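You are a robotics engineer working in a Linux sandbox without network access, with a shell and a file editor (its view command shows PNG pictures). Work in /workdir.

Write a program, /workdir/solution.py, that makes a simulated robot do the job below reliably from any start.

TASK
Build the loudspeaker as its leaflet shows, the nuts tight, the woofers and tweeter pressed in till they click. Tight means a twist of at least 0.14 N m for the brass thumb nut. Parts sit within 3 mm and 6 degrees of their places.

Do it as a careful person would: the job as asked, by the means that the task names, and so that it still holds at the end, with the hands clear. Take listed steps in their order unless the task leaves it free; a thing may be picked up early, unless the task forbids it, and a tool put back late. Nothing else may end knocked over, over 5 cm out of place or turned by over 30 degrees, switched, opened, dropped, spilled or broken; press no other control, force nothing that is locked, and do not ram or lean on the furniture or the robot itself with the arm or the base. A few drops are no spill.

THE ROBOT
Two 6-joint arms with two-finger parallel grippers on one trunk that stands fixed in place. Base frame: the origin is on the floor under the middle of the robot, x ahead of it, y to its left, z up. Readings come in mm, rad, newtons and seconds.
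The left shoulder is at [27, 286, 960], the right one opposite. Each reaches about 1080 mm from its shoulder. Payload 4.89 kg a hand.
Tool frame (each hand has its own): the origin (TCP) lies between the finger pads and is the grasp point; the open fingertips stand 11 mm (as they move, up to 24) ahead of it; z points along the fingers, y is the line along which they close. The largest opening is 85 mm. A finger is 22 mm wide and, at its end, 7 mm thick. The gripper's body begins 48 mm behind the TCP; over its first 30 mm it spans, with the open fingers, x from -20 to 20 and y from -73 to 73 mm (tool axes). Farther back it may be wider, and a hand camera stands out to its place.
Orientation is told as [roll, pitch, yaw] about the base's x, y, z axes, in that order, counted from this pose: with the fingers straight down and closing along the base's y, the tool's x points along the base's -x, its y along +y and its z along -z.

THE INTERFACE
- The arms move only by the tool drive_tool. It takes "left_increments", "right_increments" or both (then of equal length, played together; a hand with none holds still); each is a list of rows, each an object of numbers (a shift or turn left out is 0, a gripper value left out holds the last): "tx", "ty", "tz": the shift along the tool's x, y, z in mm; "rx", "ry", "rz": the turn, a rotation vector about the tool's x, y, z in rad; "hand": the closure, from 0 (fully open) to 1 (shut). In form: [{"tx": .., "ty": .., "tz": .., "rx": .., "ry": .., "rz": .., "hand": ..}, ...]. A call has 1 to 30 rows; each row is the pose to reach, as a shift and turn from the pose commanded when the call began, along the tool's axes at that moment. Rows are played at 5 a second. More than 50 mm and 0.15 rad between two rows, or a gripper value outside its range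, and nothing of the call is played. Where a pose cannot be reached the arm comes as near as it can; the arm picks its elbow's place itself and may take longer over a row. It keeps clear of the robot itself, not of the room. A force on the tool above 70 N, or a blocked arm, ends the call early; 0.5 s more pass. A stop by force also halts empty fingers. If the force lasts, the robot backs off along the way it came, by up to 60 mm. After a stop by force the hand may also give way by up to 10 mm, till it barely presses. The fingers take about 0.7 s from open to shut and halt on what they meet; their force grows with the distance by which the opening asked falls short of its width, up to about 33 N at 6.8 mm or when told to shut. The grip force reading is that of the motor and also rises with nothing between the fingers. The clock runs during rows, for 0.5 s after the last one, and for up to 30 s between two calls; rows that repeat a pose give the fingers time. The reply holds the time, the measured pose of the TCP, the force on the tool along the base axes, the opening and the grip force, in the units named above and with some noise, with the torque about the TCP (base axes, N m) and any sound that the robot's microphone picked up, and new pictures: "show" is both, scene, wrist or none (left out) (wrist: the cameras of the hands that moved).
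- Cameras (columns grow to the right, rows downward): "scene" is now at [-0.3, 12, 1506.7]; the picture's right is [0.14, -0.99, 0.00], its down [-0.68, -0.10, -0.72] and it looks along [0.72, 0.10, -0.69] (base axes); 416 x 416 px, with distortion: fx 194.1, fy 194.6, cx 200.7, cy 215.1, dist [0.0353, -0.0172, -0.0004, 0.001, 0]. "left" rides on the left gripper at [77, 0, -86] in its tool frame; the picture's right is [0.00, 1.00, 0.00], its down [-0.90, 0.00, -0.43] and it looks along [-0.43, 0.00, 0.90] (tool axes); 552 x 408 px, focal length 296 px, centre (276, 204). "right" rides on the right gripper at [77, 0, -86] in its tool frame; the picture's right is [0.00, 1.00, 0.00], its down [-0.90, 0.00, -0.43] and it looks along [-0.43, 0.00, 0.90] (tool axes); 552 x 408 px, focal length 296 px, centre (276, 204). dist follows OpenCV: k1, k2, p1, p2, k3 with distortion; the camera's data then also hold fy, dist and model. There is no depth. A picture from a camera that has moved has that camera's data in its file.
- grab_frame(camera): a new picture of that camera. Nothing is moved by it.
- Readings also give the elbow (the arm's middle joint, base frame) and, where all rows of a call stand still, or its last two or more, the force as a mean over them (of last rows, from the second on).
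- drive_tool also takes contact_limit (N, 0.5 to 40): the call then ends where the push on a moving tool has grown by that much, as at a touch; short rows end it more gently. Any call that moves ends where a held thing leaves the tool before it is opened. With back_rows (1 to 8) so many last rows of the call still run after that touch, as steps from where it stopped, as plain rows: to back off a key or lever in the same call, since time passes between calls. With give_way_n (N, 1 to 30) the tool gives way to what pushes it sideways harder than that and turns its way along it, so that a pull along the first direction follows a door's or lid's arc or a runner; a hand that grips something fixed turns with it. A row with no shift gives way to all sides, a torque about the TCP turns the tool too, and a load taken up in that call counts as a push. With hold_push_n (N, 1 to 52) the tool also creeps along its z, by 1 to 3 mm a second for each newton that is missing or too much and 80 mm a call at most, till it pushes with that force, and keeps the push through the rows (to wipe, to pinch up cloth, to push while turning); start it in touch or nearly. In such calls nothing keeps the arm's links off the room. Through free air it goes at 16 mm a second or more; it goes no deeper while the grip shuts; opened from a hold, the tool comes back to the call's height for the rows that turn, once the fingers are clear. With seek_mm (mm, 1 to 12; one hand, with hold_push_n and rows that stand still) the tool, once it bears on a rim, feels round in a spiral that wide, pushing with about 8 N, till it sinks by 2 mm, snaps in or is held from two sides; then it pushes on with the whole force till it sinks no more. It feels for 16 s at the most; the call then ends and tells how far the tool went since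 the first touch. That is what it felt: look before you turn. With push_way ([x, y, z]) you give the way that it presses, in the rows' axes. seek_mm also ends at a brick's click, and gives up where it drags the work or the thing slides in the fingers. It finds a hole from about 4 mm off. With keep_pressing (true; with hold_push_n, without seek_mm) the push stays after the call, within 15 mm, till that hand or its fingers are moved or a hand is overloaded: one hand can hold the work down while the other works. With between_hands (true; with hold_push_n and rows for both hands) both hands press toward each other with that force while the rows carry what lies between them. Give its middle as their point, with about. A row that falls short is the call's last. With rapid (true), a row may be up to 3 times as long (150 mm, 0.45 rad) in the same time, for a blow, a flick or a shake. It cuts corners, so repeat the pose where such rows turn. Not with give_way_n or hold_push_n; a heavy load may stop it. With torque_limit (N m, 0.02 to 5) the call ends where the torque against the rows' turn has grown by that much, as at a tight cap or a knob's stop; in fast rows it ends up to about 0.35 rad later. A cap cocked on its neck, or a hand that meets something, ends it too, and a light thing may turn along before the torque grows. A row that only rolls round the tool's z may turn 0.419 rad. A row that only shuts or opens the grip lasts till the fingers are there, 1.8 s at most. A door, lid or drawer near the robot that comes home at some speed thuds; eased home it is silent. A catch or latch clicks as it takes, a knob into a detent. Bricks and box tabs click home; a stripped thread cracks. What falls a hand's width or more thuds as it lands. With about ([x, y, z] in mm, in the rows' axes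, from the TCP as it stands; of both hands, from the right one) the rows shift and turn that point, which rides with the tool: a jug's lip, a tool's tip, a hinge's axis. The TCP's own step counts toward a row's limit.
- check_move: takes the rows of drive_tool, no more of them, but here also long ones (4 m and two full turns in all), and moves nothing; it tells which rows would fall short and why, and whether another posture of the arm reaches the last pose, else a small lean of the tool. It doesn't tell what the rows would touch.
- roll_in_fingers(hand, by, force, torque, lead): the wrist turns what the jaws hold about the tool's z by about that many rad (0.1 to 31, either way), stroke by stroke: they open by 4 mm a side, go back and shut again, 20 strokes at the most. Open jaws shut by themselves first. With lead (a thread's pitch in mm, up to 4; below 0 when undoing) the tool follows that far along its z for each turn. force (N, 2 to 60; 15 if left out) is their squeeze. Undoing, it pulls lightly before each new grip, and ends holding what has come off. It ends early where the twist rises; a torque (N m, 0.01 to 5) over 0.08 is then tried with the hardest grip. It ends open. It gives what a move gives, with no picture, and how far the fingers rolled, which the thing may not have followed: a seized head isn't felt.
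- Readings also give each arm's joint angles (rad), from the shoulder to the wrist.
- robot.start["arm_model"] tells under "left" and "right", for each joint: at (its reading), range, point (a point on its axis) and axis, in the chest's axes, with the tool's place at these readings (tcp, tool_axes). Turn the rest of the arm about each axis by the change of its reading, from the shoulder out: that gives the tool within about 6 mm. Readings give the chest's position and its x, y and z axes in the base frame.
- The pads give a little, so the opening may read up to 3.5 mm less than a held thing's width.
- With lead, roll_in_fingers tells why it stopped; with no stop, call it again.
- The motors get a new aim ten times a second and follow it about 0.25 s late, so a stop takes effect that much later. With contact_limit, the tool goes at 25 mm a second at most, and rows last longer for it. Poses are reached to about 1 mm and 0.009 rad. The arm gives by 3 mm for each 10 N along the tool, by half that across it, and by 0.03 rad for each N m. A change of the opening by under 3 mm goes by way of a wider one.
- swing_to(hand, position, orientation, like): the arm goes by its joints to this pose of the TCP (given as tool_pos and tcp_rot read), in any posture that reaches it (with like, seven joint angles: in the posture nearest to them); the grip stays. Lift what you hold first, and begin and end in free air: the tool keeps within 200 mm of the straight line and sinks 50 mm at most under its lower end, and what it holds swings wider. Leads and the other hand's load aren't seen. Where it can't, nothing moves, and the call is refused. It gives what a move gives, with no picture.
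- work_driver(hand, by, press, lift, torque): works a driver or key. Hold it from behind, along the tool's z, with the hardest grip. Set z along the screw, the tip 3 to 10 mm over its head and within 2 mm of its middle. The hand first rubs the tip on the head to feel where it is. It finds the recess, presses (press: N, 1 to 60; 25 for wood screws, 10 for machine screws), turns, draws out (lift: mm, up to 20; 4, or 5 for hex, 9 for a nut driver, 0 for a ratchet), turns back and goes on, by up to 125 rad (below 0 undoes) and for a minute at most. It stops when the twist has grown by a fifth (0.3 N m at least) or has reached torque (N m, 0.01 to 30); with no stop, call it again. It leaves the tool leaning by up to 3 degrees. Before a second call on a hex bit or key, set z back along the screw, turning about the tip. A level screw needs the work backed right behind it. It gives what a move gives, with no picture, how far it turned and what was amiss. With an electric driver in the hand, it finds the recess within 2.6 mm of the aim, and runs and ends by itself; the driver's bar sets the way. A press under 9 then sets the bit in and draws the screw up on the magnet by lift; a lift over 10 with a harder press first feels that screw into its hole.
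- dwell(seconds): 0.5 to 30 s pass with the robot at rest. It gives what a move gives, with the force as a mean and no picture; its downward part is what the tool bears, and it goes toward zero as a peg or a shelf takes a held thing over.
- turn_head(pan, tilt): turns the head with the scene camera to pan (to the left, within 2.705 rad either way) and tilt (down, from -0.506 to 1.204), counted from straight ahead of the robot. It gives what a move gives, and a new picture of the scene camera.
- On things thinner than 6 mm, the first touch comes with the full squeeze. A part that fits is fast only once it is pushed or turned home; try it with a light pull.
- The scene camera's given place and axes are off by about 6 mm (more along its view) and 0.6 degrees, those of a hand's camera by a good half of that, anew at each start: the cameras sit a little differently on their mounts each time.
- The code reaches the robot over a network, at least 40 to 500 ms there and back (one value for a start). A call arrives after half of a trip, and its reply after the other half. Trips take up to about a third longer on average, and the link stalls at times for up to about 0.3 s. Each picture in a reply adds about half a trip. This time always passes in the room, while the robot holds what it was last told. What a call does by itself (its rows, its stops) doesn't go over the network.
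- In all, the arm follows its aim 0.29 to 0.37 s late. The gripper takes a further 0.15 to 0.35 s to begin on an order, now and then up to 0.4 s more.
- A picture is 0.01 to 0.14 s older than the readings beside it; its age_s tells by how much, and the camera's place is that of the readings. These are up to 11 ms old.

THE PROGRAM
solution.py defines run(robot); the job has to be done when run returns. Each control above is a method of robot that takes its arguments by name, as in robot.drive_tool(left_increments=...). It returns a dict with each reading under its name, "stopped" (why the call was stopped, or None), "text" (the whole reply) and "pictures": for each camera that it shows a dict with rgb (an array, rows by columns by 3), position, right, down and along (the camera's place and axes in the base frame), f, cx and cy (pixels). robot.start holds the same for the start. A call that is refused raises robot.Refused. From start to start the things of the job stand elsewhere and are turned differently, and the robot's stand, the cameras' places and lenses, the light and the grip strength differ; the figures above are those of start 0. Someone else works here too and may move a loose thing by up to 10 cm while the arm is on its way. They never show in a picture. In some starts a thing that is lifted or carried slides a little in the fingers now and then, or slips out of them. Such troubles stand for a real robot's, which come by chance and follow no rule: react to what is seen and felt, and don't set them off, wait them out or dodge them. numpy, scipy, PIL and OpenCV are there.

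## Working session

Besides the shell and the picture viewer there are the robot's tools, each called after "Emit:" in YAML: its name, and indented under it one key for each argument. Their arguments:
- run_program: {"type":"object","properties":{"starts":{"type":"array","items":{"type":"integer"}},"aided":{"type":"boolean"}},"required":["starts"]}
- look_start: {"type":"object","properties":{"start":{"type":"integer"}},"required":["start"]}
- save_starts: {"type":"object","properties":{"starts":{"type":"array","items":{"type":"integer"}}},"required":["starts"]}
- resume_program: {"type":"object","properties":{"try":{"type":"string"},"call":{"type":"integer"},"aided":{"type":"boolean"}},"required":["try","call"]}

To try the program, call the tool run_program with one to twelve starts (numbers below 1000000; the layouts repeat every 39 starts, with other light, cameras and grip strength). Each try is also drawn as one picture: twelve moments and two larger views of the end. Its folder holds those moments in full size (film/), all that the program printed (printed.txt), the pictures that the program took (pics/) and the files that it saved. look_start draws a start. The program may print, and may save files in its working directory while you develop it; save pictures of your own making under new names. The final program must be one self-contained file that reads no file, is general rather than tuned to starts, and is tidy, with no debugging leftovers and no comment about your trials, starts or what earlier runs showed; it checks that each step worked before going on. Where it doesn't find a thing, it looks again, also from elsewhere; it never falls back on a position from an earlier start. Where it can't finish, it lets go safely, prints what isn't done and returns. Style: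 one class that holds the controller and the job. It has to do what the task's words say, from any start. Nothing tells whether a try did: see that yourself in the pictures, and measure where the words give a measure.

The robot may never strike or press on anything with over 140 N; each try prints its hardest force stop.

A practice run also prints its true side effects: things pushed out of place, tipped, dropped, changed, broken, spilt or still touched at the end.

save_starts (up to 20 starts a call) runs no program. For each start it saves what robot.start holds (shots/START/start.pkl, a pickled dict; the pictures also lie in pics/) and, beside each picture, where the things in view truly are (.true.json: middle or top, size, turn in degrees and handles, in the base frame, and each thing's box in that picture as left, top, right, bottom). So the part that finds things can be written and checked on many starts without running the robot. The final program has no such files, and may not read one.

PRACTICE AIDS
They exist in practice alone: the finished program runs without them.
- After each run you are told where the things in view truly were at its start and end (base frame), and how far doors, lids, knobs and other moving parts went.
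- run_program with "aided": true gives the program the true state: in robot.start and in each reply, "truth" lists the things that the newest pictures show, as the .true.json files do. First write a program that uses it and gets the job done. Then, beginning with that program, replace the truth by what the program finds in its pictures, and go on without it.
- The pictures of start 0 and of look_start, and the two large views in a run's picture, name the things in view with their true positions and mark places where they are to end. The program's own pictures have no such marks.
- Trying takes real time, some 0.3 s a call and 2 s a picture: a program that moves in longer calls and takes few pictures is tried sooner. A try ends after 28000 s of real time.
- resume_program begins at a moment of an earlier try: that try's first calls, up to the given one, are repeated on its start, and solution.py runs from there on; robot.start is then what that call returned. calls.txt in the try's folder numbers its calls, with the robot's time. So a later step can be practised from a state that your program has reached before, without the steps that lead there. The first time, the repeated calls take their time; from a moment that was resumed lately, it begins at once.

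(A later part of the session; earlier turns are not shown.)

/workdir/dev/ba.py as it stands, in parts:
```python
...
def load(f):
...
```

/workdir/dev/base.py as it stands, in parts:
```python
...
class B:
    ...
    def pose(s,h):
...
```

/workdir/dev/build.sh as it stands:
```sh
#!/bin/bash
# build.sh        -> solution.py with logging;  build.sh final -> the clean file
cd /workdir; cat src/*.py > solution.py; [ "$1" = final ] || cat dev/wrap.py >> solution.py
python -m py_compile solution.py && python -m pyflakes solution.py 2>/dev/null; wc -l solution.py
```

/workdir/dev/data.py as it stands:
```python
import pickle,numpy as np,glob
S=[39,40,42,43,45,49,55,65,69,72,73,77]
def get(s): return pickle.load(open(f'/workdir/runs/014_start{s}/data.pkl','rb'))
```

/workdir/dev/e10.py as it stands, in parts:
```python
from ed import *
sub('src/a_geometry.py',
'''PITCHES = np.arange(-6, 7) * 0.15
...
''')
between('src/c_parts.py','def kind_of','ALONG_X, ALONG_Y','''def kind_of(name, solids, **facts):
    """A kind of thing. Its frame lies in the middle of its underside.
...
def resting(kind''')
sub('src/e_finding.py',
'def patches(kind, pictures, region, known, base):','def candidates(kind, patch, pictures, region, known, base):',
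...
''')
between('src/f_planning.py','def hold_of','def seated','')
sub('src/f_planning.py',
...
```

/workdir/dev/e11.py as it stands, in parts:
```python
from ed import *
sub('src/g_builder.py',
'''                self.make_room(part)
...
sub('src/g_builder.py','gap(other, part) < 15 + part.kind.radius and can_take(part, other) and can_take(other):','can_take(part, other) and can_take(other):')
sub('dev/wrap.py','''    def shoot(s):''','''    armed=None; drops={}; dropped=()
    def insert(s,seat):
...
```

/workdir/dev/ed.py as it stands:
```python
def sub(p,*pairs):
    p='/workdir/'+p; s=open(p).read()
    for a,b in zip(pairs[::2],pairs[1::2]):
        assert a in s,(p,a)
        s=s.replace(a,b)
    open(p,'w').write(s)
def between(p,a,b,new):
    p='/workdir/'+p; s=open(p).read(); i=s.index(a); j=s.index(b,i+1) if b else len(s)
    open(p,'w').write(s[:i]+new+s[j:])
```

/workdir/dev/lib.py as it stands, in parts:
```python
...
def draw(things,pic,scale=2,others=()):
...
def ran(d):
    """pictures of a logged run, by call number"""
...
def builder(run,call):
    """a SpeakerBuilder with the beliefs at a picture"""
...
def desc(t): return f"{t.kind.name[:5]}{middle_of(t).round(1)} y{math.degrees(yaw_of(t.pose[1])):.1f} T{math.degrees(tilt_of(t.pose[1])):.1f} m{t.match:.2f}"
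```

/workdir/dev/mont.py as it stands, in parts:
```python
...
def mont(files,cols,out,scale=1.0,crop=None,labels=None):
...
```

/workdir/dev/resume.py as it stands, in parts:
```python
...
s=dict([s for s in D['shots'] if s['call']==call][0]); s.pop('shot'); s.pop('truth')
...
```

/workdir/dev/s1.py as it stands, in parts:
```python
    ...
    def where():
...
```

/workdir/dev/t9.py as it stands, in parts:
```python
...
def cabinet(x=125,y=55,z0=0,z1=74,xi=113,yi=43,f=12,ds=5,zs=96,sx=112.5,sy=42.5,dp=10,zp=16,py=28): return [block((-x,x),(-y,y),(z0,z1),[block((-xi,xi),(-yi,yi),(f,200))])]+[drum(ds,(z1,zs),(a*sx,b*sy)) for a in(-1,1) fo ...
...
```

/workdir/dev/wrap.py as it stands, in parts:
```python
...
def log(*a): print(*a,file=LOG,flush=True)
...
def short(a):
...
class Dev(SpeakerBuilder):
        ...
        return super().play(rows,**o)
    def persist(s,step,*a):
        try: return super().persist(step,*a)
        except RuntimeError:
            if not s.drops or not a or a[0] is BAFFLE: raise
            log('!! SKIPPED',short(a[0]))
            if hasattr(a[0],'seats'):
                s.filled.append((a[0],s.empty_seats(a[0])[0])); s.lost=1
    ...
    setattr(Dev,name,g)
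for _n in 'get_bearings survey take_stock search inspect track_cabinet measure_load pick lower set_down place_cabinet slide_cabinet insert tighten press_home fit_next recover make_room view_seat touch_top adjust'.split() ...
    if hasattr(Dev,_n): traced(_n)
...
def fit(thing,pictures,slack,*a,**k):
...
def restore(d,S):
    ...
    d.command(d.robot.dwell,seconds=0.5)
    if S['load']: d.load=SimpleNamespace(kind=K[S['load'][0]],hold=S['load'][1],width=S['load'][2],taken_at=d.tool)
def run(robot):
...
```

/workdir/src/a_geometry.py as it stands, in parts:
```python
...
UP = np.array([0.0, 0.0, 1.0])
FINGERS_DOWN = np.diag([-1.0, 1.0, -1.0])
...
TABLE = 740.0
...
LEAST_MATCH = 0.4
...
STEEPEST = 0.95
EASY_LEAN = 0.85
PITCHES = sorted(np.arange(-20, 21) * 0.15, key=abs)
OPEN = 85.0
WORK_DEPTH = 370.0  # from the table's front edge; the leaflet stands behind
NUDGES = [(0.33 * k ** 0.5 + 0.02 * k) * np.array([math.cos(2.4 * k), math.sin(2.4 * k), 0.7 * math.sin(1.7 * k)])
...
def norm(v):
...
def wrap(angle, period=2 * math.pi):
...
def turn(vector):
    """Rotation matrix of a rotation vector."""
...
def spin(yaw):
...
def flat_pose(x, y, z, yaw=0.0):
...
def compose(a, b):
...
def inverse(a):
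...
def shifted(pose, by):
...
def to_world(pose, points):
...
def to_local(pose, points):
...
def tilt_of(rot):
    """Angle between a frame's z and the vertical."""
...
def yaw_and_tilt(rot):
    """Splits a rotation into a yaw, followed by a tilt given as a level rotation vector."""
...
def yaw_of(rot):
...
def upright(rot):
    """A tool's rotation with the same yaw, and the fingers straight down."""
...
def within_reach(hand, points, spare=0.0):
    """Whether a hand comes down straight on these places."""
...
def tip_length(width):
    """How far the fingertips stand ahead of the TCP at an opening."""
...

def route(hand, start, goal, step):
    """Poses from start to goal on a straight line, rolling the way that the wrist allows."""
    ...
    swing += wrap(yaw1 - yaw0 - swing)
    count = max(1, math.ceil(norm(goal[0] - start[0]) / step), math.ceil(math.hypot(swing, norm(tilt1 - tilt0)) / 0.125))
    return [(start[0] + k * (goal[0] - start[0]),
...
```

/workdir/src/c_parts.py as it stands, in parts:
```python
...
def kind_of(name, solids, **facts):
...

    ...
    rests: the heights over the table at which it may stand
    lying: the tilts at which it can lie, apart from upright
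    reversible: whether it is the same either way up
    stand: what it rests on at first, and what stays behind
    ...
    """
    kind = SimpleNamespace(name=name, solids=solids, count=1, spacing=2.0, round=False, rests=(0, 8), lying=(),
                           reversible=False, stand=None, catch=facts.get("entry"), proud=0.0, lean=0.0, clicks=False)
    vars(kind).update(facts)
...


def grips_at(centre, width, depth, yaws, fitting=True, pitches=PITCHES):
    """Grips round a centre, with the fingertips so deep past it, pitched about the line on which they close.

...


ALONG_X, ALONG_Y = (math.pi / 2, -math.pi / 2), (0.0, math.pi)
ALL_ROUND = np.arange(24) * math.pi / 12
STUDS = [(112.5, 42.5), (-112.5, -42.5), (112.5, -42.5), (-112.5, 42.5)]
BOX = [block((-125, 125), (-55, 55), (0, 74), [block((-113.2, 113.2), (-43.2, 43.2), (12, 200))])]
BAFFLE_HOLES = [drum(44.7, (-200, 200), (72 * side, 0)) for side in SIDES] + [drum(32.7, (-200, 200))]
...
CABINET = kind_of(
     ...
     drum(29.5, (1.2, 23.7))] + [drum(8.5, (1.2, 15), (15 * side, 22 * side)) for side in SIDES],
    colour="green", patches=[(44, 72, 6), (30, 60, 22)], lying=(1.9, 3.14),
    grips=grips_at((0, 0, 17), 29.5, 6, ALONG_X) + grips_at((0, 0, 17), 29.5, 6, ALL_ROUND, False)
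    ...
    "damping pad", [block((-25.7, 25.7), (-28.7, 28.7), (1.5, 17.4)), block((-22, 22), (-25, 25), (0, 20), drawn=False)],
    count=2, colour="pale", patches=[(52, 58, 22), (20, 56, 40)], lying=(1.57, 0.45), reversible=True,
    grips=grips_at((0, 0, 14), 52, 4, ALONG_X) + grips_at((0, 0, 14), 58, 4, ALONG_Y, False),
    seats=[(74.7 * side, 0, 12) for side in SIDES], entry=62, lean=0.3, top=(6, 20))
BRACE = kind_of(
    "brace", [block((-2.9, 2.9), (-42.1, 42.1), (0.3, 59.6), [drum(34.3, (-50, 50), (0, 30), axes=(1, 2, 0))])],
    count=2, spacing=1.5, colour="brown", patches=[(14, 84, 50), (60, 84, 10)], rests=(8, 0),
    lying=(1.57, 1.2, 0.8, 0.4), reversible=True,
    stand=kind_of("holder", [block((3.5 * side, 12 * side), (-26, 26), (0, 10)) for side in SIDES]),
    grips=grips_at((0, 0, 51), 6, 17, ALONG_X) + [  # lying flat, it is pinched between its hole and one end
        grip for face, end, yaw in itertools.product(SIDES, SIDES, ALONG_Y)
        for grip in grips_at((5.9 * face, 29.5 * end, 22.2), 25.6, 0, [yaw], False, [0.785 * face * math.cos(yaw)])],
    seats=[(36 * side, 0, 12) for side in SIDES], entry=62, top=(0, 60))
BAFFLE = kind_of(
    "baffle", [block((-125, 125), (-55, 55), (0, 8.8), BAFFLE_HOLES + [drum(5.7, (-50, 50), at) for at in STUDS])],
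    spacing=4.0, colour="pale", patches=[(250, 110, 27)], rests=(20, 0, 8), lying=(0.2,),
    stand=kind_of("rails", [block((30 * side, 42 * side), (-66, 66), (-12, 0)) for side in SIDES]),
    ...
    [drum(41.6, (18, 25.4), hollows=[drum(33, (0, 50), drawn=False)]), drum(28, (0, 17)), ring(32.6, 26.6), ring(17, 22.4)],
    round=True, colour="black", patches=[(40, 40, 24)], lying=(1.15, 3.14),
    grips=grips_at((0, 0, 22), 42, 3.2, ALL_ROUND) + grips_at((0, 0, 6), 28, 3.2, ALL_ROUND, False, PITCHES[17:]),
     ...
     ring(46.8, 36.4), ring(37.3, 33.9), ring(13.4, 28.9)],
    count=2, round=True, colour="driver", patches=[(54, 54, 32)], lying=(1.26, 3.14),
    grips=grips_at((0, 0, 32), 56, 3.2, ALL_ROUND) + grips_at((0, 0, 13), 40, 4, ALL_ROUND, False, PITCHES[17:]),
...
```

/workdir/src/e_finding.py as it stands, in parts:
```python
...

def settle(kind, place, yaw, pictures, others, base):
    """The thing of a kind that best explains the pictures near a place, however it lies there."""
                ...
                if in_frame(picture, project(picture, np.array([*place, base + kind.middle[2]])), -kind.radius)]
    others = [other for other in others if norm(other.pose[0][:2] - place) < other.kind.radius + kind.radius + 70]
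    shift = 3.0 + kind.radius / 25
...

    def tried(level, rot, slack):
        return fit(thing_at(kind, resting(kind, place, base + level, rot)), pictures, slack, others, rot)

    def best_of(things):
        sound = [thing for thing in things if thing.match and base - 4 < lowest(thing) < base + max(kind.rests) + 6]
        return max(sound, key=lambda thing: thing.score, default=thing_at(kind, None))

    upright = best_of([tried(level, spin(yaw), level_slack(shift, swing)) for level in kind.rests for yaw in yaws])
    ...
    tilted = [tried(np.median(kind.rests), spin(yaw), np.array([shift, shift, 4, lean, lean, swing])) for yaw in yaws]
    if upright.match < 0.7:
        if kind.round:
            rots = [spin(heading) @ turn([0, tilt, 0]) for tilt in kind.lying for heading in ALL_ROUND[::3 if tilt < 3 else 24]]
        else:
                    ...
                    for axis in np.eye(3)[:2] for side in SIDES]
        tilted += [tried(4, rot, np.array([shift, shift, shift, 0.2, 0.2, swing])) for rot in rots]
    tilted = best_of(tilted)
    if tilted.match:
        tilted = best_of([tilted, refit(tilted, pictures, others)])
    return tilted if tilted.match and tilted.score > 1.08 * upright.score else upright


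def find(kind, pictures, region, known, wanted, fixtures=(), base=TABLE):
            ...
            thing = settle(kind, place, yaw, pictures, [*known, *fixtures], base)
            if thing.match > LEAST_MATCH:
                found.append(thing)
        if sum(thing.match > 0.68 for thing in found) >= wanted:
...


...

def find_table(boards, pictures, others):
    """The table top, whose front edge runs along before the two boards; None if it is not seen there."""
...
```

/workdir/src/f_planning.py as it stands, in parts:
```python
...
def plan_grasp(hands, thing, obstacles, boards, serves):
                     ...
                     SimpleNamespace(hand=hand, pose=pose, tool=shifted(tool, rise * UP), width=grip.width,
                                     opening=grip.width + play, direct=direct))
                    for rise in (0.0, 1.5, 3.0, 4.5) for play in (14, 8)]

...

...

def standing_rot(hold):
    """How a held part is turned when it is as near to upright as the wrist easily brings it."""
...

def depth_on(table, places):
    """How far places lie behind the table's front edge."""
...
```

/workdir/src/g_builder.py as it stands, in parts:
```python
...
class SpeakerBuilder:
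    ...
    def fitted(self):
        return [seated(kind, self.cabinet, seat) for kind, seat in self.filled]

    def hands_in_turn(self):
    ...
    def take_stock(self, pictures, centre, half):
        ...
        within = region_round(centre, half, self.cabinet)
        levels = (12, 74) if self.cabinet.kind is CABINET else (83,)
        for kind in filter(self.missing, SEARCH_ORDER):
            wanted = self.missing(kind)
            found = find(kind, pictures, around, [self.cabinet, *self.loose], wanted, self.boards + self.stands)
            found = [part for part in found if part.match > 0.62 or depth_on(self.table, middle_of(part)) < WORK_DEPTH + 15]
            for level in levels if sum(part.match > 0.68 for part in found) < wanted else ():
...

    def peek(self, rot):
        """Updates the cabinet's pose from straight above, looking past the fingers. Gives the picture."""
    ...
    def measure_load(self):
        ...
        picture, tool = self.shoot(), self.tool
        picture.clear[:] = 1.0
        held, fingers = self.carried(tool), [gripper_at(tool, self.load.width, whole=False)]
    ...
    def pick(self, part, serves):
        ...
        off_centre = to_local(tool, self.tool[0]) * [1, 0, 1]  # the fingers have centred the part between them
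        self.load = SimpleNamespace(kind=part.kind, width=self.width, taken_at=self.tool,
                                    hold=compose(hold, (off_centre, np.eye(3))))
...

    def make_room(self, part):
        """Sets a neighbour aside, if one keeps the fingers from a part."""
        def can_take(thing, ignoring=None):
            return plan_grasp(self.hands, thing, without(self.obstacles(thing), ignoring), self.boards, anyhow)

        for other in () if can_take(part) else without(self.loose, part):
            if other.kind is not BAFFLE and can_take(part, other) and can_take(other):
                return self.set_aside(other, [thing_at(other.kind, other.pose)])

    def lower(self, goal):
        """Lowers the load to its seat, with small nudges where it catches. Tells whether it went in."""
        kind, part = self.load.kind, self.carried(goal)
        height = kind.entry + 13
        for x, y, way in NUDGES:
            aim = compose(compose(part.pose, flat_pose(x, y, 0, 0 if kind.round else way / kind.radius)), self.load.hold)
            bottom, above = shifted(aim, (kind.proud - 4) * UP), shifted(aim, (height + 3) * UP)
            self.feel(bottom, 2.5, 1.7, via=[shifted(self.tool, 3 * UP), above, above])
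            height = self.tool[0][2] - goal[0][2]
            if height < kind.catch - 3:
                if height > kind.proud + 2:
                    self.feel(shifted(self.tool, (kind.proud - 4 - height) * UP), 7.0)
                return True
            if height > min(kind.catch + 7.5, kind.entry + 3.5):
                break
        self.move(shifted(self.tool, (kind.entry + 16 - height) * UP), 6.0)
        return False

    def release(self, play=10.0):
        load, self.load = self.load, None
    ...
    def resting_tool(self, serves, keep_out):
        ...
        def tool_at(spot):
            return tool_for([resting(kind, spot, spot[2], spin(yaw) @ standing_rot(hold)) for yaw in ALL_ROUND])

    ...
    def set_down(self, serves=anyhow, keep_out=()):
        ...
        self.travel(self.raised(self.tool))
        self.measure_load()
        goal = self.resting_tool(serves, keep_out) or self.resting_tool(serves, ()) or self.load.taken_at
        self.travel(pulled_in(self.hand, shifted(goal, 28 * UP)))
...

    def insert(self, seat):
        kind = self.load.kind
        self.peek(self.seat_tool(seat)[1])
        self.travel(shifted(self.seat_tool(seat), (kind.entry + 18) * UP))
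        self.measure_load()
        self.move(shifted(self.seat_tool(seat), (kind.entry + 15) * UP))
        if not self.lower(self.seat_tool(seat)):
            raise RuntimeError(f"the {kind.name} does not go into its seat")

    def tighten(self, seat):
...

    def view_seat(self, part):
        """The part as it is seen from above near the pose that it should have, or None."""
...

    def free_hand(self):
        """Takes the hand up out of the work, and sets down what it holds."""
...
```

```bash
cd /workdir/dev; cat > e12.py <<'E'
from ed import *
sub('src/a_geometry.py','''OPEN = 85.0
''','''PAST = (np.array([-50.0, 0.0, -100.0]), np.eye(3))  # the tool's step to where its camera sees what was under it
OPEN = 85.0
''')
between('src/c_parts.py','def grips_at','ALONG_X, ALONG_Y','''def grips_at(centre, width, depth, yaws, fitting=True, pitches=PITCHES, stance=np.eye(3)):
    """Grips round a centre, with the fingertips so deep past it, pitched about the line on which they close.

    A grip's hold is the tool's pose in the part's frame. A fitting grip suits the part's seat.
    stance is how the part is turned when it is set down; centre and yaws are given for that.
    """
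    grips = []
    for pitch, yaw in itertools.product(pitches, yaws):
        rot = spin(yaw) @ turn([0.0, pitch, 0.0]) @ FINGERS_DOWN
        hold = stance.T @ (centre + (depth - tip_length(width)) * rot[:, 2]), stance.T @ rot
        grips.append(SimpleNamespace(hold=hold, width=width, depth=depth, pitch=pitch, stance=stance,
                                     fitting=fitting and not pitch))
    return grips


''')
sub('src/c_parts.py','# lying flat, it is pinched between its hole and one end','# lying flat, it is pinched by its edges and stood on end first',
'''grips_at((5.9 * face, 29.5 * end, 22.2), 25.6, 0, [yaw], False, [0.785 * face * math.cos(yaw)])],''',
'''grips_at((5.9 * face, -30 * end, -7.8), 60, 0, [yaw], False, [0.785 * face * math.cos(yaw)],
                             turn([end * math.pi / 2, 0, 0]))],''',
'patches=[(14, 84, 50), (60, 84, 10)]','patches=[(14, 84, 50), (60, 84, 10), (14, 60, 70)]')
sub('src/e_finding.py','''    others = [other for other in others if norm(other.pose''','''    pictures.sort(key=lambda picture: norm(picture.tool[0] - [*place, base]))
    others = [other for other in others if norm(other.pose''',
'''    def tried(level, rot, slack):
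        return fit(thing_at(kind, resting(kind, place, base + level, rot)), pictures, slack, others, rot)
''','''    def tried(level, rot, slack, count=None):
        return fit(thing_at(kind, resting(kind, place, base + level, rot)), pictures[:count], slack, others, rot)
''',
'''        tilted += [tried(4, rot, np.array([shift, shift, shift, 0.2, 0.2, swing])) for rot in rots]
''','''        lying = best_of([tried(4, rot, np.array([shift, shift, shift, 0.2, 0.2, swing]), 2) for rot in rots])
        tilted += [refit(lying, pictures, others)] if lying.match else []
''')
between('src/f_planning.py','def standing_rot','def depth_on','''def standing_rot(load):
    """How a held part is turned when it is as near to its stance as the wrist easily brings it."""
    tilt = yaw_and_tilt(load.stance @ load.hold[1] @ FINGERS_DOWN)[1]
    return turn((EASY_LEAN / norm(tilt) - 1) * tilt) @ load.stance if norm(tilt) > STEEPEST else load.stance


''')
sub('src/f_planning.py','opening=grip.width + play, direct=direct))','opening=grip.width + play, stance=grip.stance, direct=direct))')
sub('src/g_builder.py','standing_rot(hold)','standing_rot(self.load)','taken_at=self.tool,','taken_at=self.tool, stance=grasp.stance,',
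'''        return [seated(kind, self.cabinet, seat) for kind, seat in self.filled]
''','''        """The fitted parts, but for those that have become part of the closed cabinet."""
        return [seated(kind, self.cabinet, seat) for kind, seat in self.filled if kind.round or self.cabinet.kind is CABINET]

    def on_floor(self, part):
        """Whether a loose part lies flat inside the cabinet."""
        return (outside([self.cabinet], middle_of(part)) < 0 and tilt_of(part.pose[1]) < 0.2
                and lowest(part) < TABLE + FLOOR + 3)
''',
'levels = (12, 74) if self.cabinet.kind is CABINET else (83,)','levels = (FLOOR, 30, 74) if self.cabinet.kind is CABINET else (83, 60)',
'''        self.measure_load()
        goal = self.resting''','''        self.measure_load(self.shoot())
        goal = self.resting''')
between('src/g_builder.py','    def peek','        picture.clear[:] = 1.0','''    def peek(self, tool):
        """Updates the cabinet's pose from a pose of the tool over it, following it if it was moved. Gives the picture."""
        vantage = compose(inverse(self.cabinet.pose), tool)
        for _ in range(3):
            before = self.cabinet.pose
            self.travel(self.raised(compose(before, vantage)))
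            picture = self.shoot()
            self.track_cabinet([picture])
            if norm(self.cabinet.pose[0] - before[0]) < 10:
                break
        return picture

    def measure_load(self, picture):
        """Sees whether the load has slid in the fingers, and takes that into account."""
        tool = picture.tool
''')
between('src/g_builder.py','    def make_room','    def lower','''    def make_room(self, part):
        """If the fingers cannot get at a part, drags it off the cabinet's walls, or sets a neighbour aside."""
        def can_take(thing, ignoring=None):
            return plan_grasp(self.hands, thing, without(self.obstacles(thing), ignoring), self.boards, anyhow)

        if can_take(part):
            return
        if self.on_floor(part):
            side = np.sign(to_local(self.cabinet.pose, part.pose[0])[0])
            self.drag(part, np.append(to_world(self.cabinet.pose, (46 * side, 0, FLOOR)) - part.pose[0], np.zeros(3)))
        for other in without(self.loose, part):
            if other.kind is not BAFFLE and can_take(part, other) and can_take(other):
                self.set_aside(other, [thing_at(other.kind, other.pose)])
                return

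    def drag(self, part, step):
        """Shifts and turns a part that lies flat, under the fingertips."""
        self.use(next((hand for hand in self.hands_in_turn() if within_reach(hand, part.pose[0])), self.hand))
        self.travel((part.pose[0] + 115 * UP, upright(self.tool[1])))
        self.touch_top(part)
        step = step * [1, 1, 0, 0, 0, 1]
        goal = moved(self.tool, step)
        self.play([{}] * 3, hold_push_n=3.5)
        self.drive(route(self.hand, self.tool, goal, max(0.7, norm(step) / 20), 0.03) + [goal], hold_push_n=3.5)
        part.pose = moved(part.pose, step)
        self.withdraw(60)

''')
sub('src/a_geometry.py','def route(hand, start, goal, step):','def route(hand, start, goal, step, turn_step=0.125):','norm(tilt1 - tilt0)) / 0.125))','norm(tilt1 - tilt0)) / turn_step))')
sub('src/c_parts.py','''STUDS =''','''FLOOR = 12.0
STUDS =''','(-43.2, 43.2), (12, 200))','(-43.2, 43.2), (FLOOR, 200))','seats=[(74.7 * side, 0, 12)','seats=[(74.7 * side, 0, FLOOR)','seats=[(36 * side, 0, 12)','seats=[(36 * side, 0, FLOOR)')
between('src/g_builder.py','    def insert','        if not self.lower','''    def insert(self, seat):
        """Brings the load over its seat, takes aim and lowers it in."""
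        kind, tool = self.load.kind, self.seat_tool(seat)
        x, y, _ = to_local(self.cabinet.pose, self.tool[0]) / np.where(seat, seat, 1)
        if kind is NUT and max(x, y) < 0.9:  # a nut goes by way of a corner, not across the baffle's holes
            self.travel(self.raised((to_world(self.cabinet.pose, np.multiply(seat, (-1, 1, 1) if x < y else (1, -1, 1))), tool[1])))
        self.measure_load(self.peek(compose(tool, PAST) if kind is BAFFLE else tool))
        self.travel(shifted(self.seat_tool(seat), (kind.entry + 15) * UP))
''')
between('src/g_builder.py','    def view_seat','    def free_hand','''    def view_inside(self, part):
        """A part in the cabinet as it is seen from above, near the pose that it is thought to have."""
        self.set_width(OPEN)
        pictures = [self.peek(compose((self.cabinet.pose[0] + 90 * UP, upright(self.tool[1])), PAST))]
        others = [self.cabinet] + [other for other in self.fitted() if norm(other.pose[0] - part.pose[0]) > 30]
        found = refit(part, pictures, others, 3.0)
        if found.match < 0.5:
            found = refit(part, self.look(middle_of(part), 230, lean=0.1), others, 5.0)
        if found.match < LEAST_MATCH:
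            raise RuntimeError(f"the {part.kind.name} is not seen near its place")
        return found

    def adjust(self, seat, pad=None):
        """Drags a pad that lies in the cabinet until it is in its place."""
        for attempt in range(14):
            pad = self.view_inside(pad or seated(PAD, self.cabinet, seat))
            error = pose_gap(seated(PAD, self.cabinet, seat).pose, pad.pose)
            error[5] = wrap(error[5], math.pi)
            if norm(error[:3]) < min(1.2 + 0.2 * attempt, 2.4) and abs(error[5]) < 0.08:
                return
            self.drag(pad, 1.15 * error / max(1.0, norm(error[:3]) / 10, abs(error[5]) / 0.25))
        raise RuntimeError("the damping pad does not come to lie in its place")

    def fit_next(self, kind):
        """Fits one part of a kind, and checks that it sits as it should."""
        for pad, seat in itertools.product(of_kind(self.loose, PAD), self.empty_seats(PAD)):
            if kind is PAD and self.on_floor(pad) and to_local(self.cabinet.pose, pad.pose[0]) @ np.multiply(seat, (1, 0, 0)) > 0:
                self.loose = without(self.loose, pad)
                self.adjust(seat, thing_at(PAD, flat_pose(*pad.pose[0][:2], TABLE + FLOOR, yaw_of(pad.pose[1]))))
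                self.filled.append((kind, seat))
                return
        if self.cabinet.kind is CABINET and not seats_in_reach(self.hands, self.cabinet):
            self.place_cabinet()
        seat = self.fetch(kind)
        self.sounds = []
        self.insert(seat)
        self.release(7.0 if kind.lean else 10.0)
        if kind is NUT:
            self.tighten(seat)
        if kind is not PAD:
            self.withdraw(kind.grips[0].depth + 18)
            self.press_home(seated(kind, self.cabinet, seat))
        self.withdraw(max(kind.entry, 25))
        if kind is BAFFLE:
            self.cabinet.kind = CLOSED_CABINET
        if kind is PAD:
            self.adjust(seat)
        if kind is CROSSOVER:
            found = self.view_inside(seated(kind, self.cabinet, seat))
            if norm(found.pose[0] - seated(kind, self.cabinet, seat).pose[0]) > 3:
                raise RuntimeError("the crossover board does not sit on its pins")
        self.filled.append((kind, seat))

''')
sub('dev/wrap.py','view_seat','view_inside',"taken_at=d.tool)","taken_at=d.tool,stance=np.eye(3))","touch_top adjust'","touch_top adjust drag'",
"            log('!! SKIPPED',short(a[0]))\n","            log('!! SKIPPED',short(a[0])); s.free_hand()\n",
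"    def persist(s,step,*a):\n","""    def search(s,kind):
        s.searches=getattr(s,'searches',0)+1
        if s.drops and s.searches>2: raise RuntimeError('not searched')
        return super().search(kind)
    def persist(s,step,*a):
""")
sub('dev/odd.py','view_seat','view_inside')
E
python e12.py; cat > s4.py <<'E'
def snippet(s):
    s.loose.append(thing_at(BRACE,resting(BRACE,(707.6,193.2),744,turn([0,1.57,0]))))
    s.loose=[t for t in s.loose if t.kind is not BRACE or lowest(t)<746]
    s.fit_next(BRACE)
E
timeout 200 python resume.py 024_start91 294 s4.py
```

```text
1817 solution.py
```

Emit:
resume_program:
  try: "024_start91"
  call: 294
  aided: true

```text
start 91: the program ran to its end; ended at 1249 s after 13 calls; force stops 0; side effects: none; picture: runs/026_start91/film.png
truly, at the start (base frame, mm): speaker cabinet middle [807.0, 78.0, 788.0], turned 81.0 degrees; cabinet brace middle [633.0, 435.0, 778.0], turned 0.0 degrees; cabinet brace middle [632.0, 295.0, 778.0], turned 0.0 degrees; crossover board middle [652.0, 46.0, 752.0], turned 126.0 degrees; damping pad middle [685.0, 218.0, 756.0], turned -176.0 degrees; damping pad middle [708.0, 525.0, 755.0], turned 151.0 degrees; front baffle middle [833.0, 364.0, 764.0], turned -90.0 degrees; woofer middle [766.0, -309.0, 766.0], turned -51.0 degrees; woofer middle [636.0, -418.0, 758.0], turned 139.0 degrees; tweeter middle [766.0, -411.0, 753.0], turned -80.0 degrees; brass thumb nut middle [658.0, -213.0, 754.0], turned -152.0 degrees; brass thumb nut middle [802.0, -77.0, 751.0], turned -1.0 degrees; brass thumb nut middle [684.0, -305.0, 754.0], turned 122.0 degrees; brass thumb nut middle [865.0, -276.0, 754.0], turned -48.0 degrees; speaker parts board middle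 [766.0, -223.0, 744.0], turned -90.0 degrees
truly, at the end (base frame, mm): speaker cabinet middle [807.0, 78.0, 788.0], turned 81.0 degrees; cabinet brace middle [708.0, 193.0, 747.0], turned -90.0 degrees; crossover board middle [807.0, 78.0, 768.0], turned 81.0 degrees; damping pad middle [820.0, 149.0, 762.0], turned 81.0 degrees; front baffle middle [833.0, 364.0, 764.0], turned -90.0 degrees; woofer middle [766.0, -309.0, 766.0], turned -51.0 degrees; woofer middle [636.0, -418.0, 758.0], turned 139.0 degrees; tweeter middle [766.0, -411.0, 753.0], turned -80.0 degrees; brass thumb nut middle [658.0, -213.0, 754.0], turned -152.0 degrees; brass thumb nut middle [802.0, -77.0, 751.0], turned -1.0 degrees; brass thumb nut middle [684.0, -305.0, 754.0], turned 122.0 degrees; brass thumb nut middle [865.0, -276.0, 754.0], turned -48.0 degrees; speaker leaflet middle [1072.0, 10.0, 873.0], turned -82.0 degrees; speaker parts board middle [766.0, -223.0, 744.0], turned -90.0 degrees; speaker panel board middle [763.0, 364.0, 750.0], turned -90.0 degrees
CRASH RuntimeError: the brace is not where it was
```

```bash
cd /workdir; cat > dev/l.sh <<'E'
#!/bin/bash
# l.sh <run> [from call] [lines]: the log, short
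f=$(ls -d /workdir/runs/$1*/log.txt | tail -1)
awk -v a=${2:-0} '{if (match($0,/#[0-9]+/)) n=substr($0,RSTART+1,RLENGTH-1)+0; if (n>=a) print}' $f | grep -v -E ' fit |take_stock|track_cabinet|!! fit_next|recover' | sed -E 's/ +/ /g; s/ \([0-9.]+s\)//; s/ t[0-9]+ / /' | cut -c1-150 | head -${3:-40}
E
chmod +x dev/l.sh; dev/l.sh 026
```

```text
#295 fit_next brace
 #295 pick brace[707.6 193.2 747.2] y0.0 T90.0 m0.00 
 #307 !! inspect: the brace is not where it was
 #307 !! pick: the brace is not where it was
Traceback (most recent call last):
 File "solution.py", line 1813, in run
 if SNAP: restore(d,SNAP); snippet(d)
 ~~~~~~~^^^
 File "solution.py", line 1824, in snippet
 s.fit_next(BRACE)
 ~~~~~~~~~~^^^^^^^
 File "solution.py", line 1779, in g
 try: r=f(s,*a,**k)
 ~^^^^^^^^^^
 File "solution.py", line 1616, in fit_next
 seat = self.fetch(kind)
 File "solution.py", line 1524, in fetch
 if self.pick(part, serves):
 ~~~~~~~~~^^^^^^^^^^^^^^
 File "solution.py", line 1779, in g
 try: r=f(s,*a,**k)
 ~^^^^^^^^^^
 File "solution.py", line 1340, in pick
 part, pictures = self.inspect(part)
 ~~~~~~~~~~~~^^^^^^
 File "solution.py", line 1779, in g
 try: r=f(s,*a,**k)
 ~^^^^^^^^^^
 File "solution.py", line 1296, in inspect
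 raise RuntimeError(f"the {part.kind.name} is not where it was")
RuntimeError: the brace is not where it was

END calls 307 t 1248.6 real 83 cpu 30
```

```bash
cd /workdir/dev; cat > t33.py <<'E'
from lib import *
D,P=ran('026'); print(list(P)); 
for pair in (list(P)[:2],list(P)[2:4],list(P)[4:6]):
    if not pair: continue
    s,_=builder('026',pair[-1]); pics=[P[c] for c in pair]; c=np.array([707.6,193.2,747]); known=[s.cabinet]+[t for t in s.loose if t.kind is not BRACE]
    reg=region_round(c,183,s.table,-5)
    for patch in BRACE.patches:
        for place,yaw in itertools.islice(candidates(BRACE,patch,pics,reg,known,TABLE),3):
            t0=time.time(); t=settle(BRACE,place,yaw,pics,known+s.boards+s.stands,TABLE); print(pair,patch,place,round(math.degrees(yaw)),t.match and desc(t),round(time.time()-t0,1))
    if pair[0]==list(P)[0]:
        a,seen=plan_view(pics,'brown',reg[0],750,known); mont([draw([],p,1) for p in pics]+[cv2.resize((np.dstack([a,a,seen*.3+a*.7])*255).astype(np.uint8),(408,408))],3,'/workdir/v/a.png')
E
OMP_NUM_THREADS=1 timeout 500 python t33.py
```

```text
[297, 299, 301, 303, 305, 307]
[297, 299] (14, 84, 50) [578.6 172.2] 0 brace[577.  174.5 771.5] y-0.1 T22.9 m0.55 1.2
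[297, 299] (14, 84, 50) [581.6  85.2] 0 brace[585.4  84.2 791.9] y18.0 T77.6 m0.68 1.1
[297, 299] (14, 84, 50) [689.6 196.2] 103 brace[707.5 193.3 747.4] y122.7 T94.3 m0.80 1.7
[297, 299] (60, 84, 10) [707.6 193.2] 120 brace[707.5 193.3 747.4] y116.7 T85.7 m0.80 1.6
[297, 299] (60, 84, 10) [668.6 172.2] 120 brace[657.4 172.8 773.4] y-151.0 T16.2 m0.14 1.7
[297, 299] (60, 84, 10) [746.6 214.2] 120 brace[757.3 199.9 778. ] y111.9 T0.0 m0.27 1.6
[297, 299] (14, 60, 70) [584.6 184.2] 11 brace[585.3 182.4 791.3] y8.6 T45.9 m0.64 1.4
[297, 299] (14, 60, 70) [674.6 193.2] 115 brace[673.3 206.6 787.8] y123.1 T52.0 m0.31 1.6
[297, 299] (14, 60, 70) [587.6 103.2] 0 brace[577.4 113.2 772.9] y0.5 T23.1 m0.67 1.2
[301, 303] (14, 84, 50) [689.6 172.2] 138 brace[707.  193.1 748. ] y117.1 T85.2 m0.82 1.8
[301, 303] (14, 84, 50) [647.6 157.2] 160 brace[665.5 171.7 798.9] y-99.6 T44.4 m0.17 1.8
[301, 303] (14, 84, 50) [659.6 205.2] 172 brace[649.6 204.9 780.5] y-95.3 T36.8 m0.40 1.6
[301, 303] (60, 84, 10) [707.6 193.2] 120 brace[707.2 193.1 747.6] y116.8 T85.5 m0.82 1.7
[301, 303] (60, 84, 10) [668.6 172.2] 120 brace[668.2 174.9 787.3] y-146.4 T85.4 m0.34 2.1
[301, 303] (60, 84, 10) [749.6 208.2] 110 brace[745.2 228.2 791.5] y-158.9 T89.5 m0.47 2.8
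[301, 303] (14, 60, 70) [662.6 175.2] 69 brace[671.9 195.3 793.3] y92.0 T68.8 m0.20 2.7
[301, 303] (14, 60, 70) [632.6 148.2] 34 brace[647.  168.1 771.5] y25.8 T39.7 m0.32 1.7
[301, 303] (14, 60, 70) [647.6 205.2] 11 brace[647.6 206.2 778.4] y89.3 T33.0 m0.36 1.3
[305, 307] (14, 84, 50) [689.6 181.2] 115 brace[707.5 192.  749.2] y121.9 T94.4 m0.82 1.3
[305, 307] (14, 84, 50) [590.6  40.2] 0 brace[585.   43.5 773.3] y-0.9 T33.3 m0.66 1.1
[305, 307] (14, 84, 50) [686.6 136.2] 23 brace[681.2 137.4 786.7] y30.3 T20.7 m0.09 1.4
[305, 307] (60, 84, 10) [707.6 193.2] 120 brace[707.6 192.3 748.6] y122.2 T94.6 m0.82 1.3
[305, 307] (60, 84, 10) [572.6  22.2] 0 brace[581.7  18.  768.4] y-1.4 T33.5 m0.46 0.9
[305, 307] (60, 84, 10) [668.6 169.2] 120 brace[666.  168.4 783.6] y-167.1 T93.9 m0.33 1.2
[305, 307] (14, 60, 70) [692.6 169.2] 115 brace[699.1 162.2 792.2] y104.2 T75.3 m0.40 1.6
[305, 307] (14, 60, 70) [602.6  61.2] 0 brace[593.2  53.  775.2] y-3.3 T34.7 m0.65 1.1
[305, 307] (14, 60, 70) [725.6 163.2] 34 brace[731.7 160.9 782.4] y140.5 T94.6 m0.31 1.5
```

```bash
cd /workdir/dev; python - <<'E'
from ed import *
sub('src/e_finding.py','def find_table','''def on_table(picture, table):
    """The picture without what it shows past the table's edges."""
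    beyond = np.ones_like(picture.clear)
    blank_out(beyond, picture, points_of(table))
    return changed(picture, clear=picture.clear * (1 - cv2.dilate(beyond, np.ones((11, 11)))))


def find_table''')
sub('src/g_builder.py','''            found = find(kind, pictures, around, [self.cabinet, *self.loose], wanted, self.boards + self.stands)
''','''            found = find(kind, [on_table(picture, self.table) for picture in pictures], around,
                         [self.cabinet, *self.loose], wanted, self.boards + self.stands)
''')
E
cat > t34.py <<'E'
from lib import *
# false positives: every kind is said to be missing once
for run in sys.argv[1:]:
    D,P=ran(f'023_start{run}'); sh=[r for r in D.shots if r['where'][-1] in('inspect','place_cabinet')]
    pairs=[(a['call'],b['call']) for a,b in zip(sh,sh[1:]) if b['call']-a['call']==2]
    for pair in pairs[::3]:
        s,_=builder(f'023_start{run}',pair[1]); pics=[P[c] for c in pair]; old=list(s.loose); closed=s.cabinet.kind is CLOSED_CABINET
        s.missing=lambda k:int(k.round or not closed); t0=time.time()
        cam=camera_of(pics[0]); c=cam[0]+cam[1][:,2]*(cam[0][2]-750)/-cam[1][2,2]
        s.take_stock(pics,c,270)
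        print(run,pair,round(time.time()-t0),[desc(t)+f' n{t.seen}'+(' IN' if outside([s.cabinet],middle_of(t))<0 else '') for t in s.loose if all(t is not o for o in old)],flush=True)
E
(OMP_NUM_THREADS=1 timeout 550 python t34.py 78 81 > /tmp/a.txt &  OMP_NUM_THREADS=1 timeout 550 python t34.py 84 88 > /tmp/b.txt; wait); cat /tmp/a.txt /tmp/b.txt | tr -s ' ' | cut -c1-330; grep -h 'inspect ->' ../runs/02[34]*/log.txt | sed -E 's/.*-> ([a-z]+).* T([0-9.]+) m([0-9.]+) ERR.*/\1 \3/' | sort | awk '{c[$1]++; if(c[$1]<=5) s[$1]=s[$1]" "$2} END{for(k in s) print k,c[k],s[k]}'
```

```text
78 (33, 35) 29 ['brace[1058.6 312.1 765.7] y-173.7 T37.0 m0.73 n684', 'woofe[895.8 229.7 846.2] y96.3 T91.0 m0.41 n511 IN', 'tweet[935.1 245.7 793.3] y-48.8 T74.3 m0.41 n135 IN']
78 (56, 58) 19 ['brace[913.1 150. 783.7] y5.7 T49.5 m0.67 n100 IN']
78 (77, 79) 8 ['brace[888.5 96.9 778.3] y16.6 T53.6 m0.58 n302 IN']
78 (116, 118) 4 []
78 (215, 217) 18 ['brace[695.1 200.2 760.5] y-3.0 T91.3 m0.66 n143 IN']
78 (298, 300) 3 []
78 (400, 402) 0 []
78 (481, 483) 4 ['tweet[753.6 48.7 816.5] y75.7 T62.8 m0.41 n233 IN']
81 (35, 37) 97 ['brace[808.1 648.3 765.2] y48.4 T43.6 m0.64 n744', 'woofe[704.8 464.7 786.4] y-14.9 T67.0 m0.57 n202 IN', 'tweet[596.6 459.8 760.8] y18.6 T74.3 m0.40 n204', 'dampi[697.9 550.3 787.8] y13.1 T20.2 m0.50 n241 IN']
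81 (66, 68) 14 ['brace[606.6 624.7 780.5] y3.2 T20.2 m0.69 n343 IN']
81 (156, 158) 10 ['brace[603.7 624.1 774.5] y-0.0 T44.1 m0.54 n331 IN']
81 (238, 240) 0 []
81 (331, 333) 0 []
81 (418, 420) 0 []
84 (34, 36) 91 ['baffl[1081.8 -6.2 776.9] y92.2 T42.3 m0.64 n355', 'brace[711.1 22.5 783.2] y96.0 T4.8 m0.56 n488 IN', 'woofe[ 914.2 -191.9 768.1] y-0.5 T14.0 m0.47 n536']
84 (60, 62) 86 ['baffl[1071.3 -15.6 787.7] y92.2 T47.2 m0.65 n292', 'brace[875.1 -44.9 785.8] y98.5 T13.7 m0.58 n315 IN', 'dampi[1043.3 160.2 771.4] y93.1 T44.8 m0.63 n199', 'thumb[747. 8.3 766.3] y-0.0 T0.0 m0.63 n184 IN']
84 (97, 99) 78 ['baffl[1073.1 35.8 784.2] y91.9 T50.0 m0.63 n262', 'brace[824.3 82.2 794.8] y54.3 T39.6 m0.62 n225', 'woofe[ 913.4 -193.3 765.4] y0.1 T15.4 m0.48 n292', 'dampi[1058.5 -115.5 767.6] y95.7 T51.7 m0.69 n169']
84 (149, 151) 32 ['brace[821.2 -5. 783.4] y142.4 T14.4 m0.65 n181 IN']
84 (195, 197) 8 ['brace[802.2 64.5 770.3] y49.6 T60.2 m0.74 n169 IN']
84 (251, 253) 4 []
84 (340, 342) 0 []
84 (422, 424) 0 []
84 (498, 500) 1 ['tweet[ 911.4 -196.2 764.8] y0.0 T19.6 m0.45 n163']
88 (36, 38) 47 ['brace[1071.8 145.9 773.6] y169.1 T41.1 m0.70 n634', 'tweet[854.4 -46.8 769. ] y-73.3 T62.3 m0.45 n343 IN', 'dampi[1006.8 27.7 838.5] y153.0 T97.0 m0.45 n278 IN']
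88 (74, 76) 7 []
88 (150, 152) 9 ['brace[825.4 143.7 775. ] y74.5 T45.7 m0.51 n270 IN']
88 (234, 236) 15 ['brace[1065.7 168.4 780.6] y168.5 T43.5 m0.82 n744', 'tweet[817. 180. 760.6] y-66.8 T46.4 m0.44 n237']
88 (330, 332) 4 []
88 (436, 438) 2 ['tweet[ 911.5 -174.5 761.9] y-53.5 T42.2 m0.50 n133']
woofe 37  0.63 0.65 0.67 0.70 0.71
cross 23  0.74 0.75 0.75 0.76 0.78
dampi 60  0.55 0.56 0.57 0.58 0.58
tweet 13  0.63 0.63 0.65 0.65 0.66
thumb 77  0.48 0.56 0.59 0.61 0.61
brace 39  0.69 0.70 0.70 0.71 0.71
baffl 16  0.78 0.79 0.79 0.79 0.79
```

```bash
cd /workdir/dev; grep -hE '^    [a-z]+\[' ../runs/02[34]*/log.txt | sed -E 's/ *([a-z]+).* m([0-9.]+).*/\1 \2/' | sort | awk '{c[$1]++; if(c[$1]<=6) s[$1]=s[$1]" "$2} END{for(k in s) print k,c[k],s[k]}'
python - <<'E'
from ed import *
sub('src/c_parts.py','''    lying: the tilts at which it can lie, apart from upright
''','''    lying, leaning: the tilts at which it can lie by itself, apart from upright, and those tried against a support
    least: the share of its edges that a picture has to show
''','lying=(),\n                           reversible=False,','lying=(),\n                           leaning=(), least=LEAST_MATCH, reversible=False,',
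'lying=(1.57, 0.45), reversible','lying=(1.57,), leaning=(0.45,), reversible',
'lying=(1.57, 1.2, 0.8, 0.4), reversible','lying=(1.57,), leaning=(1.2, 0.8, 0.4), least=0.6, reversible',
'lying=(0.2,),','leaning=(0.2,), least=0.6,',
'lying=(1.9, 3.14),','lying=(1.9, 3.14), leaning=(0.5,), least=0.55,',
'lying=(1.15, 3.14),','lying=(1.15, 3.14), least=0.5,','lying=(1.26, 3.14),','lying=(1.26, 3.14), least=0.5,')
sub('src/e_finding.py','''def settle(''','''def plausible(thing, others):
    """Whether a thing could lie so: clear of all others, and leaning on one of them unless it lies by itself."""
    gaps = [gap(thing, other) for other in others]
    tilts = [tilt_of(pose[1]) for pose in ways_up(thing)]
    steady = any(abs(tilt - rest) < 0.2 for tilt in tilts for rest in (0.0, *thing.kind.lying))
    propped = any(space < 4 and points_of(other)[:, 2].max() > lowest(thing) + 3 for space, other in zip(gaps, others))
    return min(gaps, default=0.0) > -2.5 and (steady or propped)


def settle(''',
'''        return max(sound, key=lambda thing: thing.score, default=thing_at(kind, None))
''','''        sound.sort(key=lambda thing: -thing.score)
        return next((thing for thing in sound if kind.rests == (0,) or plausible(thing, others)), thing_at(kind, None))
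''',
'''    if upright.match < 0.7:
''','''    if upright.match < 0.7:
        tilts = kind.lying + kind.leaning
''','for tilt in kind.lying for','for tilt in tilts for',
'if thing.match > LEAST_MATCH:\n                found','if thing.match > kind.least:\n                found')
sub('src/e_finding.py','return tilted if tilted.match and tilted.score > 1.08 * upright.score else upright','return tilted if tilted.match and tilted.score > 1.08 * upright.score else upright')
E
sed -i 's/s.missing=lambda k:int(k.round or not closed)/s.missing=lambda k:int(k.round or not closed and k is not BAFFLE)/; s/for pair in pairs\[::3\]/for pair in pairs[:15:2]/' t34.py
(OMP_NUM_THREADS=1 timeout 550 python t34.py 78 81 > /tmp/a.txt &  OMP_NUM_THREADS=1 timeout 550 python t34.py 84 88 > /tmp/b.txt; wait); cat /tmp/a.txt /tmp/b.txt | tr -s ' ' | cut -c1-330 | paste -sd' ' | sed 's/ \[\]//g'
```

```text
woofe 28  0.59 0.62 0.64 0.66 0.66 0.66
table 14  0.61 0.72 0.74 0.75 0.76 0.76
cross 14  0.72 0.76 0.76 0.78 0.79 0.80
dampi 28  0.63 0.64 0.65 0.68 0.68 0.69
board 28  0.59 0.61 0.61 0.61 0.62 0.62
tweet 13  0.56 0.58 0.59 0.62 0.62 0.63
cabin 14  0.45 0.54 0.57 0.57 0.58 0.58
thumb 56  0.49 0.65 0.67 0.68 0.69 0.69
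brace 28  0.67 0.67 0.68 0.70 0.71 0.71
baffl 14  0.74 0.80 0.82 0.84 0.84 0.84
78 (33, 35) 91 78 (37, 39) 42 78 (73, 75) 86 ['brace[936.5 201.7 839.2] y7.7 T35.8 m0.62 n712 IN'] 78 (77, 79) 10 78 (110, 112) 79 78 (145, 147) 26 78 (215, 217) 17 ['brace[666. 248.4 801.5] y179.7 T7.1 m0.63 n372'] 78 (273, 275) 13 ['brace[1095. 318.1 797.3] y148.3 T81.6 m0.65 n165'] 81 (35, 37) 88 81 (39, 41) 26 ['brace[701.7 474.6 866.9] y-1.1 T69.4 m0.70 n214 IN'] 81 (100, 102) 6 81 (156, 158) 9 81 (213, 215) 16 81 (269, 271) 0 81 (331, 333) 0 81 (389, 391) 0 84 (34, 36) 92 84 (38, 40) 59 84 (65, 67) 60 84 (97, 99) 83 84 (122, 124) 3 84 (185, 187) 4 84 (195, 197) 6 ['dampi[1030.5 250.2 772.3] y-10.1 T85.7 m0.68 n102'] 84 (222, 224) 26 88 (36, 38) 100 88 (68, 70) 98 ['brace[1129.8 26.7 786.9] y139.7 T99.5 m0.66 n162', 'thumb[1120.8 -100.8 754.3] y0.0 T0.0 m0.64 n102']
```

```bash
cd /workdir/dev; cat > s4.py <<'E'
def snippet(s):
    s.loose=[t for t in s.loose if t.kind is not BRACE or tilt_of(t.pose[1])<.3]
    s.loose.append(thing_at(BRACE,resting(BRACE,(707.6,193.2),744,turn([0,1.57,0]))))
    s.persist(s.fit_next,BRACE)
E
timeout 200 python resume.py 024_start91 294 s4.py
```

```text
1837 solution.py
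```

Emit:
resume_program:
  try: "024_start91"
  call: 294
  aided: true

```text
start 91: the program ran to its end; ended at 1358 s after 63 calls; force stops 0; side effects: none; picture: runs/027_start91/film.png
truly, at the start (base frame, mm): speaker cabinet middle [807.0, 78.0, 788.0], turned 81.0 degrees; cabinet brace middle [633.0, 435.0, 778.0], turned 0.0 degrees; cabinet brace middle [632.0, 295.0, 778.0], turned 0.0 degrees; crossover board middle [652.0, 46.0, 752.0], turned 126.0 degrees; damping pad middle [685.0, 218.0, 756.0], turned -176.0 degrees; damping pad middle [708.0, 525.0, 755.0], turned 151.0 degrees; front baffle middle [833.0, 364.0, 764.0], turned -90.0 degrees; woofer middle [766.0, -309.0, 766.0], turned -51.0 degrees; woofer middle [636.0, -418.0, 758.0], turned 139.0 degrees; tweeter middle [766.0, -411.0, 753.0], turned -80.0 degrees; brass thumb nut middle [658.0, -213.0, 754.0], turned -152.0 degrees; brass thumb nut middle [802.0, -77.0, 751.0], turned -1.0 degrees; brass thumb nut middle [684.0, -305.0, 754.0], turned 122.0 degrees; brass thumb nut middle [865.0, -276.0, 754.0], turned -48.0 degrees; speaker parts board middle [766.0, -223.0, 744.0], turned -90.0 degrees
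truly, at the end (base frame, mm): speaker cabinet middle [807.0, 76.0, 788.0], turned 81.0 degrees; cabinet brace middle [812.0, 112.0, 782.0], turned -99.0 degrees; crossover board middle [807.0, 76.0, 768.0], turned 81.0 degrees; damping pad middle [819.0, 147.0, 762.0], turned 81.0 degrees; front baffle middle [833.0, 364.0, 764.0], turned -90.0 degrees; woofer middle [766.0, -309.0, 766.0], turned -51.0 degrees; woofer middle [636.0, -418.0, 758.0], turned 139.0 degrees; tweeter middle [766.0, -411.0, 753.0], turned -80.0 degrees; brass thumb nut middle [658.0, -213.0, 754.0], turned -152.0 degrees; brass thumb nut middle [802.0, -77.0, 751.0], turned -1.0 degrees; brass thumb nut middle [684.0, -305.0, 754.0], turned 122.0 degrees; speaker leaflet middle [1072.0, 10.0, 873.0], turned -82.0 degrees; speaker panel board middle [763.0, 364.0, 750.0], turned -90.0 degrees; speaker parts board middle [766.0, -223.0, 744.0], turned -90.0 degrees
```

```bash
cd /workdir; dev/l.sh 027 0 50
```

```text
#295 fit_next brace
 #295 pick brace[707.6 193.2 747.2] y0.0 T90.0 m0.00 
 #299 inspect -> brace[707.4 193.3 747.5] y122.5 T94.4 m0.80 ERR[-0.6 0.3 0.5] y32.5 T85
 #308 pick -> False right w60.2 [702.4 189. 790.8] y28 T48
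 #308 set_down 
 #310 measure_load -> brace[707.1 194.9 857.2] y122.5 T94.4 m0.00 ERR[-0.9 -0.1 -0.8] y26.5 T85
 #314 pick brace[646.9 81.1 782.4] y105.0 T90.0 m0.00 
 #319 inspect -> brace[647. 81. 782.5] y103.6 T90.0 m0.86 ERR[-0. 0. 0.5] y-0.4 T90
 #327 pick -> False right w6.2 [622.8 74.4 813.2] y14 T47
 #327 set_down 
 #329 measure_load -> brace[646.8 80. 891.9] y-76.0 T90.0 m0.00 ERR[-0.2 0. -0.1] y-0.0 T90
 #333 pick brace[646.9 81.1 769.9] y15.0 T0.0 m0.00 
 #338 inspect -> brace[647.2 82. 770. ] y15.4 T0.0 m0.84 ERR[ 0.2 -0. -0. ] y0.4 T0
 #345 pick -> True left w6.0 [648. 82.7 823.3] y-74 T0
 #345 insert (36, 0, 12.0)
 #347 measure_load -> brace[812.5 113.7 881.1] y80.4 T0.3 m0.00 ERR[ 0.5 -0.3 0.1] y0.4 T0
 #351 lower -> True stops [59.7 55. 0.3] end [-1.2 0.2 0.3]
 #353 press_home brace[812.8 113.2 782. ] y80.6 T0.0 m0.00
 #356 touch_top -> proud -0.1
END calls 357 t 1358.0 real 216 cpu 18
```

```bash
cd /workdir/dev; cat > s4.py <<'E'
def snippet(s):
    s.loose=[t for t in s.loose if t.kind is not PAD or outside([s.cabinet],middle_of(t))>0]
    s.recover()
    s.persist(s.fit_next,PAD)
    seat=s.filled[-1][1]; pad=seated(PAD,s.cabinet,seat)
    for k in range(4):
        s.drag(pad,np.array([0,2.5,0,0,0,.25])); pad=s.view_inside(pad)
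    s.adjust(seat,pad)
E
timeout 200 python resume.py 024_start90 209 s4.py
```

```text
1837 solution.py
```

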